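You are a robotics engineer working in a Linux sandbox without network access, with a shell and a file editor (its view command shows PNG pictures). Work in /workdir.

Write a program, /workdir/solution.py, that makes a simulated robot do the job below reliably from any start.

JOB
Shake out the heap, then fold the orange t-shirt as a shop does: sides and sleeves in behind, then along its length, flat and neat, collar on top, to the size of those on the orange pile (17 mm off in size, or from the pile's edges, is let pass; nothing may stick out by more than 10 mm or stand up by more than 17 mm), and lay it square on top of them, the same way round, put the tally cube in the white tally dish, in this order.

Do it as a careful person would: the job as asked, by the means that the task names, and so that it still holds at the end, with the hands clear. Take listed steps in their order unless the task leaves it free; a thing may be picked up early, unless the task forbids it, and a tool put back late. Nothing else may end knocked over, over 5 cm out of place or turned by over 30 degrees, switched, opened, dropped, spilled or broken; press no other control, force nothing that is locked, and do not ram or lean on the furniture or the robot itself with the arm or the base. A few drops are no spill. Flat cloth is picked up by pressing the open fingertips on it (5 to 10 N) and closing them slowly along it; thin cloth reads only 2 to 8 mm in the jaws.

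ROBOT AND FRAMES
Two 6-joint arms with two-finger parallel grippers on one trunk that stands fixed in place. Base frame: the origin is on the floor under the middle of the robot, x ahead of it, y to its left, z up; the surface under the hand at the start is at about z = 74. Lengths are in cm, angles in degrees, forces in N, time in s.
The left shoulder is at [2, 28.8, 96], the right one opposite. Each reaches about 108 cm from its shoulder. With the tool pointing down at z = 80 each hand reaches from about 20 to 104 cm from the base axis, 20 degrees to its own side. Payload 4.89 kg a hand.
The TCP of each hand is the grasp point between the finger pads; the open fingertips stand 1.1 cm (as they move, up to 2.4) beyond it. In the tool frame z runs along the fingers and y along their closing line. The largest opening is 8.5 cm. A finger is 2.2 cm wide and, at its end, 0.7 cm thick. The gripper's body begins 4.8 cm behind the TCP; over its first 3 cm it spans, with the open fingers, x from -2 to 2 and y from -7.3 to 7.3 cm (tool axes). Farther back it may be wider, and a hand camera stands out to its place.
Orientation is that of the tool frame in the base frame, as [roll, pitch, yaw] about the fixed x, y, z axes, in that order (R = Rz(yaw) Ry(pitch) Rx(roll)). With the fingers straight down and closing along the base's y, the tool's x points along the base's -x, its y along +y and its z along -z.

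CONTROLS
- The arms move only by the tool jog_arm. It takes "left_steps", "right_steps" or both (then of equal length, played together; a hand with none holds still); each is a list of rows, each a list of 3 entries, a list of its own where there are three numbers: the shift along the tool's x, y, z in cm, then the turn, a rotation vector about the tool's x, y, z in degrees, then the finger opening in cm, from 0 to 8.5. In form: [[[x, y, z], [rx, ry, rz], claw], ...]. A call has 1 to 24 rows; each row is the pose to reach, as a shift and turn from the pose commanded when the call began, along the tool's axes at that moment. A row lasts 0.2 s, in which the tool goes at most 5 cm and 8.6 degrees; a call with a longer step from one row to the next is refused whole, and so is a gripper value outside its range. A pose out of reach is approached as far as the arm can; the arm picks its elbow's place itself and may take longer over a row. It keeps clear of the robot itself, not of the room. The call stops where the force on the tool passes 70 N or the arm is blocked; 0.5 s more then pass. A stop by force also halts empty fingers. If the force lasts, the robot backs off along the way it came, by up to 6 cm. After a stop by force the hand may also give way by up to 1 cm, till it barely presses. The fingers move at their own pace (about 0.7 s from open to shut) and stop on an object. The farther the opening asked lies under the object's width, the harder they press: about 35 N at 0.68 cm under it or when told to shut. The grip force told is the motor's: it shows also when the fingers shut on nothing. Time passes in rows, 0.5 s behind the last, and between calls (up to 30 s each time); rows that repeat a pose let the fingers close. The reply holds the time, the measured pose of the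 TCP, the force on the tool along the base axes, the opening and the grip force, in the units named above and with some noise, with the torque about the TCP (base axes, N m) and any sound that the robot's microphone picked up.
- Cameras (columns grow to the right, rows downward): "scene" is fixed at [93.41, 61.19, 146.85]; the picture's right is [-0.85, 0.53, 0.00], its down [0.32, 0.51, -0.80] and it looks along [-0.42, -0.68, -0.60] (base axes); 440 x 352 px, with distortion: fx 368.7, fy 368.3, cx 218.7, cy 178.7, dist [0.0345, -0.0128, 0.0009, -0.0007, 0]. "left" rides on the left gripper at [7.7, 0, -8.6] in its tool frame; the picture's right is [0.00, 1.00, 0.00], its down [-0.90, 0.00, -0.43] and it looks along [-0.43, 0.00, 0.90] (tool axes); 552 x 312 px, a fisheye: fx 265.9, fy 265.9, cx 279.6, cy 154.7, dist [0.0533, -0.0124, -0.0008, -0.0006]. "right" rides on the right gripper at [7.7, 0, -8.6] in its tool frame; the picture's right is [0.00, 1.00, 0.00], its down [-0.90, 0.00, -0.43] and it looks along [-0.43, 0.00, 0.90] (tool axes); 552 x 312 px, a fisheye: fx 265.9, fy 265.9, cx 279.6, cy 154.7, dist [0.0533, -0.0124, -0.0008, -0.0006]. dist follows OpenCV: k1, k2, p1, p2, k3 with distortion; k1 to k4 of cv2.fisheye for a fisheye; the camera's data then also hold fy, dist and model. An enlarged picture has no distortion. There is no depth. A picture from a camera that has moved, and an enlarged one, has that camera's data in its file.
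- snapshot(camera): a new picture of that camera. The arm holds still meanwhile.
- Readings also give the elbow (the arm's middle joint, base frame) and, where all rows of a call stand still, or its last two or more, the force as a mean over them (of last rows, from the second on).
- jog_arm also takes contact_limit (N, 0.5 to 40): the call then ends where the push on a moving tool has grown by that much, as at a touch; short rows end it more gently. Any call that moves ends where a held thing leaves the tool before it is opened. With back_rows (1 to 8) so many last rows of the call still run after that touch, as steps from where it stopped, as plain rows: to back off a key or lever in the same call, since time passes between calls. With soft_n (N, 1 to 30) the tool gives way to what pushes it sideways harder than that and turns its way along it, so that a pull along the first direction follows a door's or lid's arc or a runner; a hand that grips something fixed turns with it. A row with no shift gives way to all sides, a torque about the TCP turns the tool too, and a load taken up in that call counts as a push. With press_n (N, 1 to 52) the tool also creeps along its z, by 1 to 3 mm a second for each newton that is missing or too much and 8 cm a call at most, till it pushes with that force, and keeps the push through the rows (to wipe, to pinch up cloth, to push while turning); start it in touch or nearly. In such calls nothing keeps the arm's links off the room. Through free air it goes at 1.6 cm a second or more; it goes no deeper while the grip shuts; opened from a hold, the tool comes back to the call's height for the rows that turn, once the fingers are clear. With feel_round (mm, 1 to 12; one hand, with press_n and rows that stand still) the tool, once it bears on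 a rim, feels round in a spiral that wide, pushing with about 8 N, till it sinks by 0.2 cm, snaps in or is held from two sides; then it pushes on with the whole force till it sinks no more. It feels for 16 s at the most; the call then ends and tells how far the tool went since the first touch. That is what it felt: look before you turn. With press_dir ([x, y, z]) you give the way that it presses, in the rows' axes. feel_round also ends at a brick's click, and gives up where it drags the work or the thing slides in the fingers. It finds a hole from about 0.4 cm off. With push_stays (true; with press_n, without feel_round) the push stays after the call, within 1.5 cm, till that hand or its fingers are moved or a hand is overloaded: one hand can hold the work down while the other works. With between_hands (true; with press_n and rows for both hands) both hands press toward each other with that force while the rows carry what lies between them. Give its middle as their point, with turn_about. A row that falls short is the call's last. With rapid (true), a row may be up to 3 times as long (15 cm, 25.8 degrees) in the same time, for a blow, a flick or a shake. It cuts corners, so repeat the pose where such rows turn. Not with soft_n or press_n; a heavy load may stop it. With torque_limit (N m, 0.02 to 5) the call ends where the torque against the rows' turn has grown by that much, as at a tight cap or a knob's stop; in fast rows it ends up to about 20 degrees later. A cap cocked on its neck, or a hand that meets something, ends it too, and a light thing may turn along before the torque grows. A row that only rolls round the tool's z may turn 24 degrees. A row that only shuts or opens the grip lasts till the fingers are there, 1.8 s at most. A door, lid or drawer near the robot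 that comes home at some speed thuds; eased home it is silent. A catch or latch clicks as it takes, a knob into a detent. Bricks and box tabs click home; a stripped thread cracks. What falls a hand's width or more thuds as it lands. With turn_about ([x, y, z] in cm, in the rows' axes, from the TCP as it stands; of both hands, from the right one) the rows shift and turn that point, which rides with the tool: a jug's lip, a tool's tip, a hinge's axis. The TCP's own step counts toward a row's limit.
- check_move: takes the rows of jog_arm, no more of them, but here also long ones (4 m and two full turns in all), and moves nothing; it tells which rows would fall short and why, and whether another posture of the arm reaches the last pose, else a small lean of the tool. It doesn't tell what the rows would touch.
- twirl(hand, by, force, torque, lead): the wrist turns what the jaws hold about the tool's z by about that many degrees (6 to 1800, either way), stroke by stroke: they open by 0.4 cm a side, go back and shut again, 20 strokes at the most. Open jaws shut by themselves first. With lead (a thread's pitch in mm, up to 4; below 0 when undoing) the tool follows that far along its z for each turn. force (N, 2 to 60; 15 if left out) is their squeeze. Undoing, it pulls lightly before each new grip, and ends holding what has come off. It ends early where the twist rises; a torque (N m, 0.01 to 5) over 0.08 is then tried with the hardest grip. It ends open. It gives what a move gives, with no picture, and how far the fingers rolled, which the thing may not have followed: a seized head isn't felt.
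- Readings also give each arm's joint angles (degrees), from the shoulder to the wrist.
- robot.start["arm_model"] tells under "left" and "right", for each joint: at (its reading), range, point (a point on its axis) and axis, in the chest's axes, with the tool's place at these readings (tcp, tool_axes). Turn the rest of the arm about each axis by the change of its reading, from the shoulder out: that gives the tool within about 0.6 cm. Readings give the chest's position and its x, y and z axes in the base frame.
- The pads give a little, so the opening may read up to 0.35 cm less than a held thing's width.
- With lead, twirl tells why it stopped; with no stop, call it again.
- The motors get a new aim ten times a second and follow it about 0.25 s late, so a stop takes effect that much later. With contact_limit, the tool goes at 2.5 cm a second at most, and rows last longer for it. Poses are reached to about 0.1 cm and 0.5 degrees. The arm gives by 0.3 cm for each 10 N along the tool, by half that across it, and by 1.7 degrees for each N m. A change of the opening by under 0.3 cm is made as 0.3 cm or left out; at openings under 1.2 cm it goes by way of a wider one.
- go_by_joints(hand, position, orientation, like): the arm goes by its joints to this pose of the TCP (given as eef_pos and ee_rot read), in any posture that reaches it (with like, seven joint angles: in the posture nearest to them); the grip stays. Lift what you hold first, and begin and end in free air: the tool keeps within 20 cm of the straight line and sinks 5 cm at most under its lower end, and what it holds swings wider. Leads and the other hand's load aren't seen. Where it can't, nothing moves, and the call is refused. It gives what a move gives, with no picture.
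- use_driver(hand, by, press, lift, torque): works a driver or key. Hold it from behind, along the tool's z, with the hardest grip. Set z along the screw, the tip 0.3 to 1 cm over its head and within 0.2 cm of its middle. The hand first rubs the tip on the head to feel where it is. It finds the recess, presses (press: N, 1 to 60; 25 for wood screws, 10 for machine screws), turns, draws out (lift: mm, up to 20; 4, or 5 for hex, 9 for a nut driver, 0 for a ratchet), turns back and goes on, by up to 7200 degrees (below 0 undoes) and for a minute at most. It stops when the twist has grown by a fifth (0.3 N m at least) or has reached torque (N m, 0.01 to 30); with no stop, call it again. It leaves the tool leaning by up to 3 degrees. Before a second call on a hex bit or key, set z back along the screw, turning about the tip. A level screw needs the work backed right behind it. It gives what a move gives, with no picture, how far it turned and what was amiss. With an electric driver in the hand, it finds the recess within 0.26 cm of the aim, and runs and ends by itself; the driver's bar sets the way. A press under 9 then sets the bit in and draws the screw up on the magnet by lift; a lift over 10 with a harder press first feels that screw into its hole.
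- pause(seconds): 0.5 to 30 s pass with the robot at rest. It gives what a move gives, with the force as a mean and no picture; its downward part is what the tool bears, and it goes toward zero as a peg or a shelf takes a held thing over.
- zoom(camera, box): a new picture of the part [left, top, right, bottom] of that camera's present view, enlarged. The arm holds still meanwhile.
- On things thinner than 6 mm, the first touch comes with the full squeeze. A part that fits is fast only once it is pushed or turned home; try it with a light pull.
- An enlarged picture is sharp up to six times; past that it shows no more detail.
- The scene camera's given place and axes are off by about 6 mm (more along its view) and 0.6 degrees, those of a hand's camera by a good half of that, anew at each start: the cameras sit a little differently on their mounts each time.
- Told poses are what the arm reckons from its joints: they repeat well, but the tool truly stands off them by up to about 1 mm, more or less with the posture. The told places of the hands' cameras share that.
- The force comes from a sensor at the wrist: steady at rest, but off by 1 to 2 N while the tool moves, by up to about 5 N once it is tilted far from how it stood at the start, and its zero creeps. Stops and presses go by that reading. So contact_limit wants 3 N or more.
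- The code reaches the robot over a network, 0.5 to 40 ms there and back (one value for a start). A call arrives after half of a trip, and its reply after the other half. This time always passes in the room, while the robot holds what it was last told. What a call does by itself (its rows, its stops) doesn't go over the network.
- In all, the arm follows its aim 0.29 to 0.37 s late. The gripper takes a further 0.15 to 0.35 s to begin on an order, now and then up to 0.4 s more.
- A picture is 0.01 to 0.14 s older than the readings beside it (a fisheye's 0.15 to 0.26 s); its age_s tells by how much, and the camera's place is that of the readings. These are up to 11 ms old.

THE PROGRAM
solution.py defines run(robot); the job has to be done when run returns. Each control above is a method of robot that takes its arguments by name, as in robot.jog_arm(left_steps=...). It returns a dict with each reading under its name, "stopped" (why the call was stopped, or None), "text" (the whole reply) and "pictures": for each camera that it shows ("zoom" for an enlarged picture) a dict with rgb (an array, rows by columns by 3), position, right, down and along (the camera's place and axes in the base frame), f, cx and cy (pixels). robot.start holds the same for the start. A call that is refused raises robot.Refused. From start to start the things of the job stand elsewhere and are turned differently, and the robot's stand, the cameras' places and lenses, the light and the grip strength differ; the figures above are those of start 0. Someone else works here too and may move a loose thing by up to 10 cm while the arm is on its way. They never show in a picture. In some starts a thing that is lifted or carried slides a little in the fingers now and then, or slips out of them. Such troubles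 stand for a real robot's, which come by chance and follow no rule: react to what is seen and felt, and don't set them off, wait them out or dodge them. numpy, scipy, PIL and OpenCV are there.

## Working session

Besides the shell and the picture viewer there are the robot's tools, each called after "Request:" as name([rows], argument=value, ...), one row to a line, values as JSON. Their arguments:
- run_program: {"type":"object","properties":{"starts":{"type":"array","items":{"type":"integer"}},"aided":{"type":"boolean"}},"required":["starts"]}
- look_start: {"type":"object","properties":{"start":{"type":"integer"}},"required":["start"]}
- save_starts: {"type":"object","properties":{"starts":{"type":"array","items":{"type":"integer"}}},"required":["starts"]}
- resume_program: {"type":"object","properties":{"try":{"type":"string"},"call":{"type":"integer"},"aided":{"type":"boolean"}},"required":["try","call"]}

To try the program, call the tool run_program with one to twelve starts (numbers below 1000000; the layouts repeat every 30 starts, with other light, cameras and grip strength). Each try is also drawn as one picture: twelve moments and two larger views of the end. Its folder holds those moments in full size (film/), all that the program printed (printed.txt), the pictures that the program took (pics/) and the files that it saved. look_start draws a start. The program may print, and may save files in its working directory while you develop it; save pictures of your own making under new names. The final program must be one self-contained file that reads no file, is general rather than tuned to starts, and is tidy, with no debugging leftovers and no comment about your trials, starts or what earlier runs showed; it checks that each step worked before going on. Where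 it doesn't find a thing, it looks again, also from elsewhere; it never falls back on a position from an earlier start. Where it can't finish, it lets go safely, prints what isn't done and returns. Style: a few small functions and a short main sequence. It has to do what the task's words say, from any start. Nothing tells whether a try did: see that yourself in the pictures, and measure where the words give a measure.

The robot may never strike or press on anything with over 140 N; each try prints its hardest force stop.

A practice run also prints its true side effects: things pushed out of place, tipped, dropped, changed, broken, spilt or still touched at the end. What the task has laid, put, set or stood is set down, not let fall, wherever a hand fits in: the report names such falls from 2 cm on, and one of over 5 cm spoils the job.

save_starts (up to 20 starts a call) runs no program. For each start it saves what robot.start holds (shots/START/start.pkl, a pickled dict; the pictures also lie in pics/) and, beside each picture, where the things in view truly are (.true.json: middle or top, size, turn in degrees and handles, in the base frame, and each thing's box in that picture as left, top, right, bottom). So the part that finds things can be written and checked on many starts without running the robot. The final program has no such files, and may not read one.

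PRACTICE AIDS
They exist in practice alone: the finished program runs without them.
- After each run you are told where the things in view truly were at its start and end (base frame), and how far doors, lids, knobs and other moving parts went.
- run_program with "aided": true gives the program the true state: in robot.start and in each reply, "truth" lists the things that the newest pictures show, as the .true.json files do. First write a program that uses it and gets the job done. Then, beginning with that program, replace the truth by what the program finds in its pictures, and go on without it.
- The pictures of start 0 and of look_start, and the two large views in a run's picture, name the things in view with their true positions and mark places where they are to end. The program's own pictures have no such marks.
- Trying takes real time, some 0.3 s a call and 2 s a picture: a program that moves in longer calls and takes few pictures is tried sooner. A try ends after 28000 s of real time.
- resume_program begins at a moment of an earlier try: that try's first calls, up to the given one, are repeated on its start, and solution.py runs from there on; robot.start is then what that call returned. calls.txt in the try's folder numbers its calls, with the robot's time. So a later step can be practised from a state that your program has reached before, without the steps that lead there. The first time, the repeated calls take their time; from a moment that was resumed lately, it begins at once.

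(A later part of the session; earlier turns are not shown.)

```bash
cd /workdir; ls; ls dev; cat runs/034_start1264/log.txt | tail -60
```

```text
dev
m.png
m2.png
pics
runs
scenes.png
shots
solution.py
start0
acts.py
alltab.py
aug.py
b.sh
base.py
cal.py
cal2.py
cols.pkl
cols.py
core.py
devhooks.py
dist.py
e1.py
e2.py
e3.py
e4.py
e5.py
e6.py
e7.py
edit.py
ev.py
ev2.py
exp.py
exp0.py
expo.pkl
expo.py
fin.py
hands.py
hands_v1.py
hands_v2.py
hands_v3.py
hands_v4.py
hem.py
hemv.py
job.py
job_v1.py
job_v2.py
job_v3.py
job_v4.py
lay.py
lf.py
log.txt
lt.py
lt2.py
mk.sh
mkvar.py
mock.py
mont.py
motion.py
motion_v3.py
motion_v4.py
pk.py
plan_test.py
probe.py
pt2.py
pt3.py
rel.py
rt.py
sh2.py
sheet.py
sight.py
sight_v3.py
sight_v4.py
skew.py
spy.py
stereo.py
survey_test.py
sv.py
t.py
tables.pkl
top.py
tv.py
var.py
vis.py
wood.py
wood2.py
[1280] #9 press t 253.2 r [65.7, -36.2, 8.7, -2.2, 0.1, -0.0] F[0.2, 0.0, -1.3] w8.52 
[1282] 2,2.3 F1.9 82.2 [61.4, -38.7, 79.5] [73.5, -39.6, 78.3]
[1291] #10 press t 255.5 r [61.0, -40.6, 4.3, -2.2, 0.1, -0.1] F[-0.2, -0.1, 2.3] w8.52 
[1299] #11 press t 256.7 r [60.9, -40.5, 8.7, -2.2, 0.1, -0.0] F[-0.1, -0.1, -0.9] w8.52 
[1301] -2.5,-2.3 F2.3 82.2 [61.4, -38.7, 79.5] [73.5, -39.7, 78.3]
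[1309] #12 press t 258.8 r [61.2, -36.0, 4.3, -2.2, 0.1, -0.1] F[0.4, -0.3, 1.2] w8.52 
[1317] #13 press t 260.0 r [61.1, -36.0, 8.7, -2.2, 0.1, -0.0] F[0.1, 0.1, -1.1] w8.52 
[1318] -2.5,2.3 F1.2 82.3 [61.3, -38.7, 79.5] [73.5, -39.6, 78.3]
[1327] #14 press t 262.2 r [56.4, -40.4, 4.3, -2.2, 0.1, -0.1] F[0.1, -0.1, 1.0] w8.52 
[1334] #15 press t 263.5 r [56.4, -40.4, 8.7, -2.2, 0.1, -0.1] F[0.2, 0.0, -1.1] w8.52 
[1335] -7,-2.3 F1.0 82.3 [61.3, -38.7, 79.4] [73.5, -39.6, 78.3]
[1344] #16 press t 265.5 r [56.6, -35.8, 4.2, -2.2, 0.1, -0.0] F[0.1, 0.3, 0.6] w8.52 
[1353] #17 press t 266.7 r [56.7, -35.8, 8.7, -2.2, 0.1, -0.0] F[0.1, -0.3, -0.8] w8.52 
[1354] -7,2.3 F0.6 82.1 [61.3, -38.7, 79.4] [73.5, -39.6, 78.3]
[1360] #18 side_view t 272.2 l [62.3, -12.9, 16.6, 81.8, -0.3, -37.7] F[1.8, -0.5, 1.4] w8.47 r [43.5, -52.3, 25.0, 44.5, 0.4, -0.1] F[0.1, 0.4, -0.4] w4.03 
[1363] #19 side_view t 275.1 l [63.4, -14.4, 6.7, 89.5, -0.0, -71.9] F[1.4, -1.7, 1.2] w8.47 r [43.4, -52.3, 25.0, 45.0, -0.3, 0.0] F[0.0, -0.2, -0.7] w4.03 
[1364] #20 side_view ZOOM 1 [[[69.8,-35.2,78.6],[68.4,-44.1,78.6],[64.2,-45.1,80.3],[64.8,-36.0,78.7]],[73.5,-39.6,78.3],82.1,0.28]
[1367] #21 side_view t 278.0 l [63.3, -3.3, 22.1, 44.8, 0.1, 0.1] F[0.2, -0.2, 0.0] w8.47 
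[1372] #22 press t 283.7 l [49.3, 10.0, 25.0, -45.1, 0.1, 0.4] F[0.4, -0.9, 0.2] w3.96 r [69.2, -40.6, 8.3, -1.5, -0.1, 0.1] F[0.1, -0.1, -0.5] w8.52 
[1378] #23 press t 285.4 r [69.2, -40.6, 4.3, -1.5, -0.2, 0.1] F[-0.2, -0.2, -0.1] w8.52 
[1384] #24 press t 286.6 r [69.2, -40.6, 8.8, -1.5, -0.1, 0.1] F[0.2, 0.1, -1.3] w8.52 
[1385] 6,-2.3 F-0.1 82.1 [61.3, -38.7, 79.4] [73.6, -39.7, 78.3]
[1392] #25 press t 288.7 r [69.4, -36.0, 4.3, -1.5, -0.1, 0.1] F[-0.4, 0.3, 0.0] w8.52 
[1399] #26 press t 289.9 r [69.4, -36.0, 8.8, -1.5, -0.1, 0.1] F[0.2, -0.3, -0.8] w8.52 
[1400] 6,2.3 F0.0 82.1 [61.3, -38.7, 79.4] [73.7, -39.7, 78.3]
[1412] #27 press t 293.2 r [53.7, -40.2, 4.3, -1.5, -0.1, 0.1] F[-0.1, -0.1, 0.4] w8.52 
[1420] #28 press t 294.4 r [53.7, -40.2, 8.8, -1.5, -0.1, 0.1] F[-0.2, 0.1, -1.3] w8.52 
[1421] -9.5,-2.3 F0.4 82.1 [61.3, -38.7, 79.4] [73.7, -39.7, 78.3]
[1432] #29 press t 296.4 r [53.9, -35.6, 4.3, -1.5, -0.1, 0.2] F[0.1, 0.1, 1.3] w8.52 
[1442] #30 press t 297.7 r [53.8, -35.6, 8.8, -1.5, -0.1, 0.1] F[0.1, 0.2, -0.9] w8.52 
[1443] -9.5,2.3 F1.3 81.4 [61.3, -38.7, 79.4] [73.7, -39.7, 78.3]
[1457] #31 press t 300.5 r [67.4, -38.3, 4.4, -1.5, -0.1, -0.1] F[0.3, 0.2, 2.4] w8.52 
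[1469] #32 press t 301.8 r [67.3, -38.2, 8.8, -1.5, -0.1, 0.1] F[-0.3, 0.0, -0.8] w8.52 
[1470] 4,0 F2.4 81.4 [61.3, -38.7, 79.4] [73.7, -39.7, 78.3]
[1480] #33 press t 303.8 r [63.3, -38.2, 4.3, -1.5, -0.1, 0.0] F[-0.7, -0.6, 2.1] w8.52 
[1489] #34 press t 305.1 r [63.2, -38.2, 8.8, -1.5, -0.1, 0.1] F[-0.1, -0.1, -1.1] w8.52 
[1491] 0,0 F2.1 81.3 [61.3, -38.7, 79.4] [73.7, -39.7, 78.3]
[1499] #35 press t 307.1 r [58.6, -38.1, 4.3, -1.5, -0.1, 0.1] F[0.0, -0.3, 1.1] w8.52 
[1507] #36 press t 308.3 r [58.6, -38.0, 8.8, -1.5, -0.1, 0.1] F[0.0, 0.1, -1.0] w8.52 
[1508] -4.7,0 F1.1 81.3 [61.3, -38.7, 79.4] [73.7, -39.7, 78.3]
[1517] #37 press t 310.4 r [54.3, -38.0, 4.3, -1.5, -0.1, 0.1] F[0.1, 0.1, 1.1] w8.52 
[1526] #38 press t 311.6 r [54.3, -37.9, 8.8, -1.5, -0.1, 0.1] F[-0.1, -0.1, -1.1] w8.52 
[1527] -9,0 F1.1 81.4 [61.3, -38.7, 79.4] [73.7, -39.7, 78.3]
[1532] #39 press t 315.9 l [38.1, 10.0, 25.0, -45.1, 0.1, -0.4] F[0.5, 0.2, 0.0] w3.96 r [59.4, -38.1, 8.3, 88.3, -0.2, 0.0] F[-0.1, 0.1, -0.2] w8.52 
[1540] #40 press t 317.6 r [59.3, -38.1, 4.3, 88.2, -0.1, 0.0] F[0.2, 0.0, 0.6] w8.52 
[1548] #41 press t 318.8 r [59.3, -38.1, 8.7, 88.3, -0.2, 0.0] F[-0.2, 0.0, -0.8] w8.52 
[1549] -4,0 F0.6 81.5 [61.3, -38.7, 79.3] [73.7, -39.7, 78.3]
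[1557] #42 press t 320.9 r [64.3, -38.2, 4.3, 88.3, -0.2, 0.0] F[0.0, -0.3, 0.4] w8.52 
[1564] #43 press t 322.1 r [64.3, -38.2, 8.8, 88.3, -0.1, 0.0] F[0.1, 0.0, -0.8] w8.52 
[1565] 1,0 F0.4 81.5 [61.3, -38.7, 79.3] [73.7, -39.7, 78.3]
[1577] #44 press t 324.6 r [59.5, -30.6, 4.3, 88.3, -0.2, 0.0] F[0.4, -0.1, 1.1] w8.52 
[1586] #45 press t 325.8 r [59.5, -30.6, 8.8, 88.3, -0.1, 0.0] F[-0.1, 0.3, -0.9] w8.52 
[1587] -4,7.5 F1.1 81.3 [61.3, -38.7, 79.3] [73.7, -39.6, 78.3]
[1598] #46 press t 328.8 r [59.1, -45.6, 4.4, 88.2, -0.1, 0.0] F[0.2, -0.1, 1.8] w8.52 
[1607] #47 press t 330.1 r [59.1, -45.6, 8.8, 88.3, -0.2, 0.0] F[-0.1, 0.0, -0.7] w8.52 
[1608] -4,-7.5 F1.8 81.3 [61.3, -38.8, 79.3] [73.6, -39.8, 78.3]
[1616] #48 side_view t 335.8 l [61.9, -12.9, 16.5, 82.3, 0.1, -37.6] F[1.3, 0.4, 1.4] w8.52 r [43.4, -52.3, 25.0, 45.2, -0.0, 0.0] F[-0.2, 0.1, -0.4] w4.01 
[1620] #49 side_view t 338.7 l [63.4, -14.4, 6.5, 89.7, 0.1, -71.8] F[1.5, -0.9, 1.6] w8.52 r [43.4, -52.3, 25.0, 45.2, 0.1, 0.1] F[-0.3, 0.3, 0.0] w4.01 
[1622] #50 side_view ZOOM 2 [[[69.8,-35.3,78.6],[68.4,-44.2,78.5],[64.4,-45.2,80.1],[64.8,-36.0,78.7]],[73.6,-39.8,78.3],81.3,0.29]
[1625] #51 side_view t 341.6 l [63.3, -3.3, 22.0, 45.0, -0.2, -0.1] F[1.0, -0.4, -0.5] w8.52 
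```

```bash
cd /workdir/dev; wc -l motion.py sight.py hem.py hands.py job.py; cat b.sh; cat motion.py
```

```text
  173 motion.py
  127 sight.py
   42 hem.py
  192 hands.py
  418 job.py
  952 total
#!/bin/bash
cd /workdir/dev; cat motion.py sight.py hem.py hands.py job.py "$@" spy.py > /workdir/solution.py; python3 -m pyflakes /workdir/solution.py 2>/dev/null | head
"""Shake out a heaped t-shirt, fold it as a shop does, lay it on the pile and put the tally cube in its dish.

A pose is [x, y, height of the fingertips over the table, yaw, lean toward x, lean toward y, finger opening].
`up` is a shirt's direction from hem to collar. Lengths are in cm, angles in degrees.
"""
from collections import namedtuple

import numpy as np
import cv2
from scipy import ndimage, optimize
from scipy.spatial.transform import Rotation

TABLE = 74.0
PILE = 4.2
HANDS = ('left', 'right')
SIDE = {'left': 1.0, 'right': -1.0}
BASE = {'left': np.array([6.0, 42.0]), 'right': np.array([6.0, -42.0])}
TIP = 2.3
UP = np.eye(7)[2]
Box = namedtuple('Box', 'middle up length width')


# ---------------------------------------------------------------- Moving the arms

def unit(v):
    v = np.asarray(v, float)
    return v / max(np.linalg.norm(v), 1e-9)


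def heading(deg):
    return np.array([np.cos(np.radians(deg)), np.sin(np.radians(deg))])


def angle(v):
    return np.degrees(np.arctan2(v[1], v[0]))


def left_of(v):
    return np.array([-v[1], v[0]])


def wrap(deg, about=0.0, period=360.0):
    return (deg - about + period / 2) % period - period / 2 + about


def pose(xy, height, yaw=0.0, lean=(0.0, 0.0), grip=0.0):
    return np.array([xy[0], xy[1], height, yaw, lean[0], lean[1], grip], float)


def frame(p):
    """Place of the TCP and axes of the tool for a pose."""
    c, s = heading(p[3])
    axes = cv2.Rodrigues(np.radians([p[5], -p[4], 0.0]))[0] @ [[-c, -s, 0], [-s, c, 0], [0, 0, -1.0]]
    return np.array([p[0], p[1], TABLE + p[2]]) - TIP * axes[:, 2], axes


def read_pose(hand, reading):
    axes = Rotation.from_euler('xyz', reading[hand + '_ee_rot'], degrees=True).as_matrix()
    tip = np.array(reading[hand + '_eef_pos']) + TIP * axes[:, 2]
    lean = unit(axes[:2, 2]) * np.degrees(np.arccos(min(1.0, -axes[2, 2])))
    level = Rotation.from_rotvec([-lean[1], lean[0], 0], degrees=True).as_matrix() @ axes
    yaw = wrap(angle(-level[:2, 0]), -SIDE[hand] * reading[hand + '_joint angles'][0])
    return pose(tip, tip[2] - TABLE, yaw, lean, np.clip(reading[hand + '_width'], 0, 8.5))


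def spare_reach(hand, p):
    """How far the arm is from being stretched out, and from meeting its own base."""
    tcp, axes = frame(p)
    z = axes[:, 2]
    wrist = tcp - 24.2 * z - [*BASE[hand], 96.0]
    rho = max(np.hypot(wrist[0], wrist[1]), 13.4)
    ax, ay = left_of(heading(angle(wrist) + SIDE[hand] * np.degrees(np.arcsin(13.3 / rho))))
    link = unit([-z[2] * ay, z[2] * ax, z[0] * ay - z[1] * ax])
    return (81.7 - np.linalg.norm(wrist + 13.3 * SIDE[hand] * np.array([ax, ay, 0.0]) - 10.0 * link),
            rho - np.interp(wrist[2], (17, 25), (26.7, 18.5)))


def within_reach(hand, p, way=None, spare=2.0):
    """The pose, leaning as much more as the arm needs to get there; along `way` if one is given."""
    far, near = spare_reach(hand, p)
    if min(far, near) >= spare:
        return p
    out = unit(p[:2] - BASE[hand]) * np.sign(near - far)
    step = np.zeros(7)
    step[4:6] = out if way is None else way * np.sign(way @ out)
    leans = np.arange(0.0, 76.0, 7.5)
    room = np.array([min(spare_reach(hand, p + k * step)) for k in leans])
    best = room.argmax() + 1
    return p + np.interp(spare, room[:best], leans[:best]) * step


def lean_needed(hand, p, way=None):
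    p = within_reach(hand, p, way)
    return np.linalg.norm(p[4:6]) if min(spare_reach(hand, p)) > 1.5 else 90.0


def off_wall(p, wall):
    """The pose, leaning no more than leaves the wrist clear of the wall."""
    p = p.copy()
    p[4] = max(p[4], -np.degrees(np.arcsin(np.clip((wall - 5 - p[0]) / 32, -1, 1))))
    return p


def stride(a, b, speed, turn):
    """The step from one pose to another, as a share of what a row may take."""
    (p, r), (q, s) = frame(a), frame(b)
    turned = np.degrees(np.arccos(np.clip((np.trace(r.T @ s) - 1) / 2, -1, 1)))
    return max(np.linalg.norm(q - p) / speed, turned / turn)


class Arms:
    """Turns ways of poses into rows for the robot. `at` is where each hand was last sent."""
    def __init__(self, robot):
        self.robot = robot
        self.reading = robot.start
        self.wall = np.inf
        self.camera_error = {h: np.zeros(3) for h in HANDS}
        self.at = {h: read_pose(h, robot.start) for h in HANDS}

    def rows(self, ways, speed, turn):
        rows = {h: [self.at[h]] for h in ways}
        for k in range(max(map(len, ways.values()))):
            goal = {h: within_reach(h, off_wall(w[min(k, len(w) - 1)], self.wall)) for h, w in ways.items()}
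            count = max(1, *(int(np.ceil(max(stride(rows[h][-1], goal[h], speed, turn),
                                             abs(goal[h][3] - rows[h][-1][3]) / turn))) for h in ways))
            while True:
                leg = {h: [within_reach(h, p, spare=1.0) for p in np.linspace(rows[h][-1], goal[h], count + 1)[1:]] for h in ways}
                if count > 60 or all(stride(a, b, speed, turn) < 1.02 for h in ways for a, b in zip(rows[h][-1:] + leg[h], leg[h])):
                    break
                count += 1 + count // 5
            for h in ways:
                rows[h] += [np.append(p[:6], goal[h][6]) for p in leg[h]]
        return {h: r[1:] for h, r in rows.items()}

    def steps(self, hand, rows):
        origin, axes = frame(self.at[hand])
        return [[(axes.T @ (tcp - origin)).tolist(), Rotation.from_matrix(axes.T @ turned).as_rotvec(degrees=True).tolist(), float(row[6])]
                for row, (tcp, turned) in zip(rows, map(frame, rows))]

    def can_go(self, ways):
        steps = {h + '_steps': self.steps(h, [within_reach(h, p) for p in poses]) for h, poses in ways.items()}
        return 'fall short' not in self.robot.check_move(**steps)['text']

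    def move(self, ways, speed=4.8, **options):
        """Take the hands through their poses, in step; tells whether they got to the last."""
        rows = self.rows({h: np.atleast_2d(w) for h, w in ways.items()}, speed, 24.0 if options.get('rapid') else 8.2)
        for first in range(0, max(map(len, rows.values())), 24):
            part = {h: r[first:first + 24] for h, r in rows.items()}
            self.reading = self.robot.jog_arm(**{h + '_steps': self.steps(h, r) for h, r in part.items()}, **options)
            told = {h: read_pose(h, self.reading) for h in part}
            short = self.reading['stopped'] or any(np.linalg.norm(told[h][:3] - r[-1][:3]) > 1.5 for h, r in part.items())
            for h, r in part.items():
                rests_in_air = len(r) > 2 and r[-1][2] > 10 and np.allclose(r[-1], r[-3])
                self.at[h] = np.append(told[h][:6], r[-1][6]) if short or rests_in_air else r[-1]
            if short:
                return False
        return True

    def shifted(self, hand, xy=(0.0, 0.0), up=0.0, grip=None):
        p = self.at[hand] + [xy[0], xy[1], up, 0, 0, 0, 0]
        p[6] = p[6] if grip is None else grip
        return p

    def force(self, hand):
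        return np.array(self.reading[hand + '_contact_force'])

    def width(self, hand):
        return self.reading[hand + '_width']

    def holds(self, hand):
        return self.at[hand][6] < self.width(hand) - 0.12
```

```bash
cd /workdir/dev; cat sight.py hem.py hands.py
```

```text
# ---------------------------------------------------------------- Finding things in pictures

class TopView:
    """Pictures redrawn as a map of the level `height` above the table, with colours taken relative to the wood."""

    def __init__(self, pictures, centre, half, height=0.4, cell=0.15):
        self.origin, self.cell = np.asarray(centre, float) - half, cell
        self.xy = self.origin + cell * np.moveaxis(np.indices((np.ones(2) * 2 * half / cell).astype(int)), 0, -1)
        nearest = np.argmin([np.linalg.norm(self.xy - p['position'][:2], axis=-1) for p in pictures], axis=0)
        self.red, self.yellow, self.light = np.choose(nearest, [self.colours(p, height) for p in pictures])
        self.orange = ndimage.binary_opening((self.red > 0.125) & (self.light > -2.0), iterations=round(0.3 / cell))
        washed_out = (self.red < -0.16) & (self.yellow > -0.12) & (self.light > 0.45)
        self.print = ndimage.binary_opening((self.red < -0.06) & (self.yellow > 0.2) | washed_out, iterations=round(0.3 / cell))

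    def colours(self, picture, height):
        """Redness, yellowness and lightness over those of the wood, which is the least red of the browns round the map's middle."""
        ray = np.dstack([self.xy, np.full(self.xy.shape[:2], TABLE + height)]) - picture['position']
        scale = picture['f'] / np.maximum(ray @ picture['along'], 1e-3)
        u, v = ray @ picture['right'] * scale + picture['cx'], ray @ picture['down'] * scale + picture['cy']
        r, g, b = np.log(np.moveaxis(cv2.GaussianBlur(picture['rgb'].astype(np.float32), (0, 0), 1.0) + 4, -1, 0))
        red, yellow, light = (cv2.remap(c, np.float32(u), np.float32(v), cv2.INTER_LINEAR, borderValue=-3.0) for c in (r - g, g - b, g))
        brown = (red > 0.03) & (yellow > 0.2) & (np.linalg.norm(self.xy - self.xy.mean((0, 1)), axis=-1) < 32)
        brown &= abs(yellow - (np.median(yellow[brown]) if brown.any() else 0)) < 0.2
        counts, edges = np.histogram(red[brown], 50, (0.0, 1.0))
        counts = ndimage.gaussian_filter1d(counts.astype(float), 1.5)
        peak = np.flatnonzero((counts == ndimage.maximum_filter1d(counts, 9)) & (counts >= 0.2 * counts.max()))[0]
        wood = brown & (abs(red - edges[peak] - 0.01) < 0.05)
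        return [c - (np.median(c[wood]) if wood.any() else 1.0) for c in (red, yellow, light)]

    def area(self, mask):
        return mask.sum() * self.cell ** 2

    def middle(self, mask):
        return self.xy[mask].mean(0)

    def blobs(self, mask, least, most=np.inf):
        labels, _ = ndimage.label(mask)
        areas = np.bincount(labels.ravel()) * self.cell ** 2
        return [ndimage.binary_fill_holes(labels == k) for k in range(1, len(areas)) if least < areas[k] < most]

    def outline(self, mask):
        contours, _ = cv2.findContours(mask.astype(np.uint8), cv2.RETR_EXTERNAL, cv2.CHAIN_APPROX_NONE)
        return self.origin + self.cell * max(contours, key=len)[:, 0, ::-1]

    def sample(self, image, xy):
        return ndimage.map_coordinates(image, np.moveaxis((xy - self.origin) / self.cell, -1, 0), order=1, mode='nearest')

    def depth(self, mask):
        return (ndimage.distance_transform_edt(mask) - ndimage.distance_transform_edt(~mask)) * self.cell

    def cloths(self, where=True):
        return self.blobs(ndimage.binary_closing(self.orange | self.print, iterations=2) & where, 150)


def find_table(view):
    """The near right and the far left corner of the table top."""
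    wood = (view.red > -0.1) & (view.yellow > -0.35)
    top = max(view.blobs(ndimage.binary_opening(wood, iterations=4), 500), key=np.sum, default=None)
    if top is None:
        return None
    xs, ys = view.xy[top.sum(1) > 0.5 * top.sum(1).max(), 0, 0], view.xy[0, top.sum(0) > 0.5 * top.sum(0).max(), 1]
    return np.array([[xs.min(), ys.min()], [xs.max(), ys.max()]])


def find_cube(view, table):
    spots = [m for m in view.blobs(view.orange & (view.red > 0.28), 2.5, 25)
             if np.all(abs(view.middle(m) - table.mean(0)) < np.ptp(table, axis=0) / 2)
             and np.median(view.red[ndimage.binary_dilation(m, iterations=round(2 / view.cell)) & ~m]) < 0.12]
    if not spots:
        return None
    cube = max(spots, key=lambda m: view.red[m].mean())
    return view.middle(cube), cv2.minAreaRect(view.outline(cube).astype(np.float32))[2]


def find_dish(view, radius=5.5):
    pale = ((view.red < -0.13) & (view.yellow < -0.2) & (view.light > -0.4)).astype(np.float32)
    wood = (abs(view.red) < 0.1).astype(np.float32)
    steps = np.arange(-round(9 / view.cell), round(9 / view.cell) + 1) * view.cell
    r = np.hypot(*np.meshgrid(steps, steps))
    disc, ring = np.float32(r < radius), np.float32((r > radius) & (r < radius + 3))
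    score = cv2.filter2D(pale, -1, disc / disc.sum()) + cv2.filter2D(wood, -1, ring / ring.sum())
    return (view.xy[np.unravel_index(score.argmax(), score.shape)], radius) if score.max() > 1.4 else None


def fit_box(outline, up):
    """Middle, lengthwise direction, length and width of a folded shirt; its sides give the direction."""
    up = heading(wrap(cv2.minAreaRect(outline.astype(np.float32))[2], angle(up), 90))
    for _ in range(2):
        u, n = outline @ up, outline @ left_of(up)
        u, n = u - (u.max() + u.min()) / 2, n - (n.max() + n.min()) / 2
        sides = [(abs(u) < 0.7 * u.max()) & (s * n > 0.5 * n.max()) for s in (1, -1)]
        up = unit(up + np.mean([np.polyfit(u[side], n[side], 1)[0] for side in sides]) * left_of(up))
    u, n = outline @ up, outline @ left_of(up)
    left, right = (np.median(n[side]) for side in sides)
    low, high = np.percentile(u, [3, 99])
    return Box((low + high) / 2 * up + (left + right) / 2 * left_of(up), up, high - low, left - right)


def squareness(view, mask):
    return view.area(mask) / np.prod(cv2.minAreaRect(view.outline(mask).astype(np.float32))[1])


def find_pile(view):
    """The pile is the squarest cloth with a print on it; the print lies away from the collar."""
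    piles = [m for m in view.cloths() if view.area(m & view.print) > 35 and squareness(view, m) > 0.8 and view.area(m) < 750]
    if not piles:
        return None
    pile = max(piles, key=lambda m: squareness(view, m))
    return fit_box(view.outline(pile), view.middle(pile) - view.middle(pile & view.print))


def find_shirt(view, pile):
    offset = view.xy - pile.middle
    on_pile = (abs(offset @ pile.up) < pile.length / 2 + 2) & (abs(offset @ left_of(pile.up)) < pile.width / 2 + 2)
    shirt = max(view.cloths(~on_pile), key=np.sum, default=None)
    return None if shirt is None else (view.middle(shirt), view, shirt)


def far_ends(outline, ignored):
    """The two points that lie farthest apart, left one first, not counting the way along `ignored`."""
    hull = cv2.convexHull(outline.astype(np.float32))[:, 0]
    flat = hull - np.outer(hull @ ignored, ignored)
    gaps = np.linalg.norm(flat[:, None] - flat, axis=-1)
    ends = hull[list(np.unravel_index(gaps.argmax(), gaps.shape))].astype(float)
    return ends[np.argsort(-ends[:, 1])]


def fit_hem(view, mask, up=(1, 0), width=32.0, depth=18.0):
    """Middle of the hem, direction and misfit of the U of hem and sides that best fits the outline."""
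    inside = view.depth(mask)
    along, across = np.linspace(0, depth, 10), np.linspace(-width / 2, width / 2, 17)
    edge = np.vstack([np.c_[0 * across, across], np.c_[along, 0 * along + width / 2], np.c_[along, 0 * along - width / 2]])
    normal = np.vstack([[(1, 0)] * 17, [(0, -1)] * 10, [(0, 1)] * 10])

    def misfit(middle, deg):
        axes = np.array([heading(deg), left_of(heading(deg))])
        on = view.sample(inside, middle[..., None, :] + edge @ axes)
        within = view.sample(inside, middle[..., None, :] + (edge + 2 * normal) @ axes)
        beyond = view.sample(inside, middle[..., None, :] + (edge - 3 * normal) @ axes)
        return (np.minimum(np.abs(on), 3) + np.clip(-within, 0, 3) + 2 * np.clip(beyond + 0.5, 0, 3)).mean(-1)

    outline = view.outline(mask)[::6]
    turns = angle(up) + np.arange(-50.0, 51, 5)
    table = np.array([misfit(outline, deg) for deg in turns])
    turn, spot = np.unravel_index(table.argmin(), table.shape)
    start = np.append(outline[spot], turns[turn])
    best = optimize.minimize(lambda p: misfit(p[:2], p[2]), start, method='Nelder-Mead',
                             options=dict(initial_simplex=np.vstack([start, start + np.diag([1.0, 1.0, 3.0])]), xatol=0.05, fatol=0.005))
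    return best.x[:2], heading(best.x[2]), best.fun


def hem_corners(view, mask, middle, up):
    outline = view.outline(mask)
    outline = outline[(outline - middle) @ up < 10]
    return [outline[np.argmax(outline @ (s * left_of(up) - up))] for s in (1, -1)]


def fit_body(view, mask, hem, up, last):
    """The shirt as a box that starts at the middle of the hem; its sides up to `last` give direction and width."""
    u, n = np.array([up, left_of(up)]) @ (view.outline(mask) - hem).T
    steps = np.arange(4.0, min(last, u.max() - 2), 2.0)
    left, right = np.array([(n[abs(u - k) < 0.6].max(), n[abs(u - k) < 0.6].min()) for k in steps]).T
    slope, shift = np.polyfit(steps, (left + right) / 2, 1)
    hem, up = hem + shift * left_of(up), unit(up + slope * left_of(up))
    u, n = np.array([up, left_of(up)]) @ (view.outline(mask) - hem).T
    low = np.median(u[(abs(n) < 7) & (u < u.mean())])
    return Box(hem + low * up, up, u[abs(n) < 8].max() - low, np.median(left - right))


# ---------------------------------------------------------------- What the hands can do

class Failed(Exception):
    pass


def check(ok, trouble):
    if not ok:
        raise Failed(trouble)


def other(hand):
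    return 'right' if hand == 'left' else 'left'


def nearer(xy):
    return 'left' if xy[1] > 0 else 'right'


def distance(hand, xy):
    return np.linalg.norm(xy - BASE[hand], axis=-1)


def risen(arms, hand, height=10.0):
    return arms.shifted(hand, up=max(0.0, height - arms.at[hand][2]))


def over(hand, centre, height):
    """The pose from which the camera of a hand looks down on a place."""
    p = pose(np.asarray(centre) + [7.7, 0], height, grip=8.5)
    while spare_reach(hand, p)[0] < 2.0:
        p[:2] -= unit(p[:2] - BASE[hand])
    return p


def go_alone(arms, hand, poses, later=None):
    """Take one hand through its poses, after the other has made way for these and for a `later` place."""
    idle = other(hand)
    x, y = max((p[:2] for p in (arms.at[hand], poses[0], later) if p is not None), key=lambda xy: SIDE[idle] * xy[1])
    aside = pose((np.clip(x - 20, 38, 55), SIDE[idle] * np.clip(SIDE[idle] * y + 38, 10, 60)), 25, -45 * SIDE[idle], grip=4.0)
    for up in (4, -6, 0):
        if arms.move({hand: 2 * [risen(arms, hand, 14)] + poses, idle: [risen(arms, idle, 14), aside]}):
            return True
        for h in HANDS[::-1]:
            arms.move({h: arms.shifted(h, (0, 8 * SIDE[h]), max(up, 9 - arms.at[h][2]))})
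    return False


def go_together(arms, poses):
    arms.move({h: [risen(arms, h, 14)] + 3 * [poses[h]] for h in HANDS})


def picture(arms, hand, margin=90):
    """A picture, free of distortion, of what lies under the hand's camera."""
    shot = arms.robot.zoom(camera=hand, box=[margin, 0, 560 - margin, 30])['pictures']['zoom']
    turn = Rotation.from_euler('z', arms.at[hand][3], degrees=True)
    return {**shot, 'position': shot['position'] - turn.apply(arms.camera_error[hand])}


def calibrate(arms, hand, place, level, mask):
    """Measure how far a hand's camera is off its told place, by seeing one mark with the hand turned either way and from either side."""
    out = unit(place - BASE[hand])
    across, centre, seen = left_of(out), place - out * max(0, distance(hand, place) - 75), []
    for side, turn in ((1, -1), (1, 1), (-1, 1)):
        go_alone(arms, hand, 3 * [pose(centre + (10 * side + 7.7 * turn) * across, 33, angle(out) + 90 * turn, grip=8.5)])
        view = TopView([picture(arms, hand)], place, 14, level, 0.1)
        seen += sorted(map(view.middle, view.blobs(mask(view), 2.5)), key=lambda xy: np.linalg.norm(xy - place))[:1]
    if len(seen) == 3 and np.ptp(seen, axis=0).max() < 3:
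        turned, shifted = seen[1] - seen[0], seen[2] - seen[1]
        arms.camera_error[hand] = np.array([turned @ across / 2, -turned @ out / 2, shifted @ across * (42 - level) / 20])


def look(arms, centre, height, level, half):
    hand = nearer(centre)
    go_alone(arms, hand, 3 * [over(hand, centre, height)])
    return TopView([picture(arms, hand)], centre, half, level)


def pair(centre, height, span, deg, lean=0.0, grip=0.0, splay=0.0):
    n = left_of(heading(deg))
    return {h: pose(centre + SIDE[h] * span / 2 * n, height, deg - 90 * SIDE[h], lean * heading(deg) - splay * SIDE[h] * n, grip)
            for h in HANDS}


def way(start, up, span, steps, splay=0.0):
    """Poses of both hands, side by side, for steps of (distance along `up`, height, lean)."""
    pairs = [pair(start + u * up, height, span, angle(up), lean, splay=splay) for u, height, lean in steps]
    return {h: [p[h] for p in pairs] for h in HANDS}


def arc(start, end, height, lean):
    """The way of a hand that folds cloth over from `start` to `end`."""
    shift, poses = end - start[:2], []
    for t in (0.2, 0.4, 0.6, 0.8, 1.0):
        p = start.copy()
        p[:2] += shift * (0.5 * t + 0.25 * (1 - np.cos(np.pi * t)))
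        p[2] += (height - start[2]) * t + 0.4 * np.linalg.norm(shift) * np.sin(np.pi * t)
        p[4:6] -= lean * t * unit(shift)
        poses.append(p)
    return poses


def pinch(arms, spots, slide=np.zeros(2), thick=0.12):
    """Press the open fingertips on the cloth and close them while the hand slides along."""
    spots = {h: within_reach(h, p, heading(p[3]), 3.0) for h, p in spots.items()}
    low = {h: p + UP * 1.1 * np.sin(np.radians(np.linalg.norm(p[4:6]))) for h, p in spots.items()}
    for press in (6.0, 9.0, 12.0):
        check(arms.move({h: [p + UP * 8, p + UP * 2.5] for h, p in low.items()}), 'the hands did not get to the cloth')
        idle = {h: arms.force(h)[2] for h in low}
        arms.move(low, speed=1.5)
        ease = {h: np.clip(0.04 * (arms.force(h)[2] - idle[h] - press), -0.25, 0.6) for h in low}
        arms.move({h: [arms.shifted(h, up=ease[h]), arms.shifted(h, slide / 2, ease[h], 0.0)]
                   + 4 * [arms.shifted(h, slide, ease[h] + 0.05, 0.0)] for h in low})
        low = {h: p - 0.2 * UP for h, p in low.items() if arms.width(h) < thick}
        if not low:
            return
        arms.move({h: arms.shifted(h, -slide / 2, 0.5, p[6]) for h, p in low.items()})
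    raise Failed('the fingers did not catch the cloth')


def carry(arms, ways, **options):
    arrived = arms.move(ways, **options)
    check(all(map(arms.holds, ways)), 'the shirt slipped out of the fingers')
    return arrived


def parting(at, hand, away):
    """The way on which open fingers leave the cloth without dragging it."""
    apart = unit(at[hand][:2] - at[other(hand)][:2])
    return [at[hand] + [*(d * away + up / 2 * apart), up, 0, 0, 0, 0] for d, up in ((2.0, 0.7), (3.5, 3.0), (4.0, 7.0))]


def let_go(arms, away, hands=HANDS):
    arms.move({h: arms.shifted(h, up=0.2, grip=3.0) for h in hands})
    arms.move({h: parting(arms.at, h, away) for h in hands})


def empty_hands(arms):
    """Lower what the hands hold till it lies on something, let go and rise."""
    full = [h for h in HANDS if arms.holds(h)]
    if full:
        arms.move({h: arms.shifted(h, up=-arms.at[h][2] - 0.2) for h in full}, contact_limit=5)
        arms.move({h: arms.shifted(h, up=0.1, grip=3.7) for h in full})
        arms.move({h: arms.shifted(h, up=10) for h in full})


def slide(arms, start, end, yaw=0.0, turn=0.0):
    """Press the spread fingertips on the folded shirt and slide it over the table, turning it."""
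    hand = nearer(start)
    first, last = within_reach(hand, pose(start, 0, yaw, grip=8.5)), within_reach(hand, pose(end, 0, yaw + turn, grip=8.5))
    check(go_alone(arms, hand, [first + UP * 10, first + UP * 2.5], end), 'the hand did not get to the folded shirt')
    idle = arms.force(hand)[2]
    arms.move({hand: first}, speed=1.5)
    while arms.force(hand)[2] - idle < 11.5 and arms.at[hand][2] > -1.5:
        arms.move({hand: arms.shifted(hand, up=-0.2)})
    arms.move({hand: 2 * [last + UP * arms.at[hand][2]]})
    arms.move({hand: arms.shifted(hand, up=8)})


def pat(arms, box):
    """Press the top of a pile flat with the spread fingertips."""
    hand = nearer(box.middle)
    spots = [within_reach(hand, pose(moved(box, u, n).middle, PILE, angle(box.up), grip=8.5)) for u in (2, -2.5, -7) for n in (-2.3, 2.3)]
    if go_alone(arms, hand, [spots[0] + UP * 10, spots[0] + UP * 4]):
        for p in spots:
            arms.move({hand: [p + UP * 4, p + UP * 2.5, p, p + UP * 4]}, speed=2)
    arms.move({hand: arms.shifted(hand, up=8)})


def pushing(box, ahead, shift):
    """The hand and the poses that push a pile along one of its axes, with the spread fingertips low on the side of the lowest shirt,
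    and how cramped that is for the arm."""
    length = np.linalg.norm(shift)
    side = box.middle - ahead * (0.45 + (abs(ahead @ box.up) * box.length + abs(ahead @ left_of(box.up)) * box.width) / 2)
    hand, across = nearer(side + shift / 2), left_of(ahead)
    yaw = wrap(angle(ahead), angle(side - BASE[hand]))
    steps = [(-5.7, 14), (-3.7, 4), *[(k, -0.55) for k in (-3.2, *np.linspace(-3.2, length, 2 + int(length / 4)))], (length - 3, 1.5), (length - 5, 14)]
    ways = [[within_reach(hand, pose(side + off * across + k * unit(shift), height, yaw, 18 * ahead, 8.5)) for k, height in steps] for off in (0, 2.5, -2.5)]
    cramp = [round(max(abs(p[4:6] @ across) + max(0, 6 - spare_reach(hand, p)[1]) for p in poses[2:-2])) for poses in ways]
    return hand, [p + UP * 0.08 * abs(p[4:6] @ across) for p in ways[np.argmin(cramp)]], min(cramp)


def push(arms, box, ahead, shift):
    """Push a pile, and tell how far the hand got with it."""
    hand, poses, _ = pushing(box, ahead, shift)
    check(go_alone(arms, hand, poses[:2], poses[-3]), 'the hand did not get to the pile')
    pushed = arms.move({hand: poses[2:-2]})
    missing = poses[-3][:2] - arms.at[hand][:2]
    arms.move({hand: poses[-2:] if pushed else [arms.shifted(hand, -3 * ahead, 2), arms.shifted(hand, -5 * ahead, 14)]})
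    return shift - missing
```

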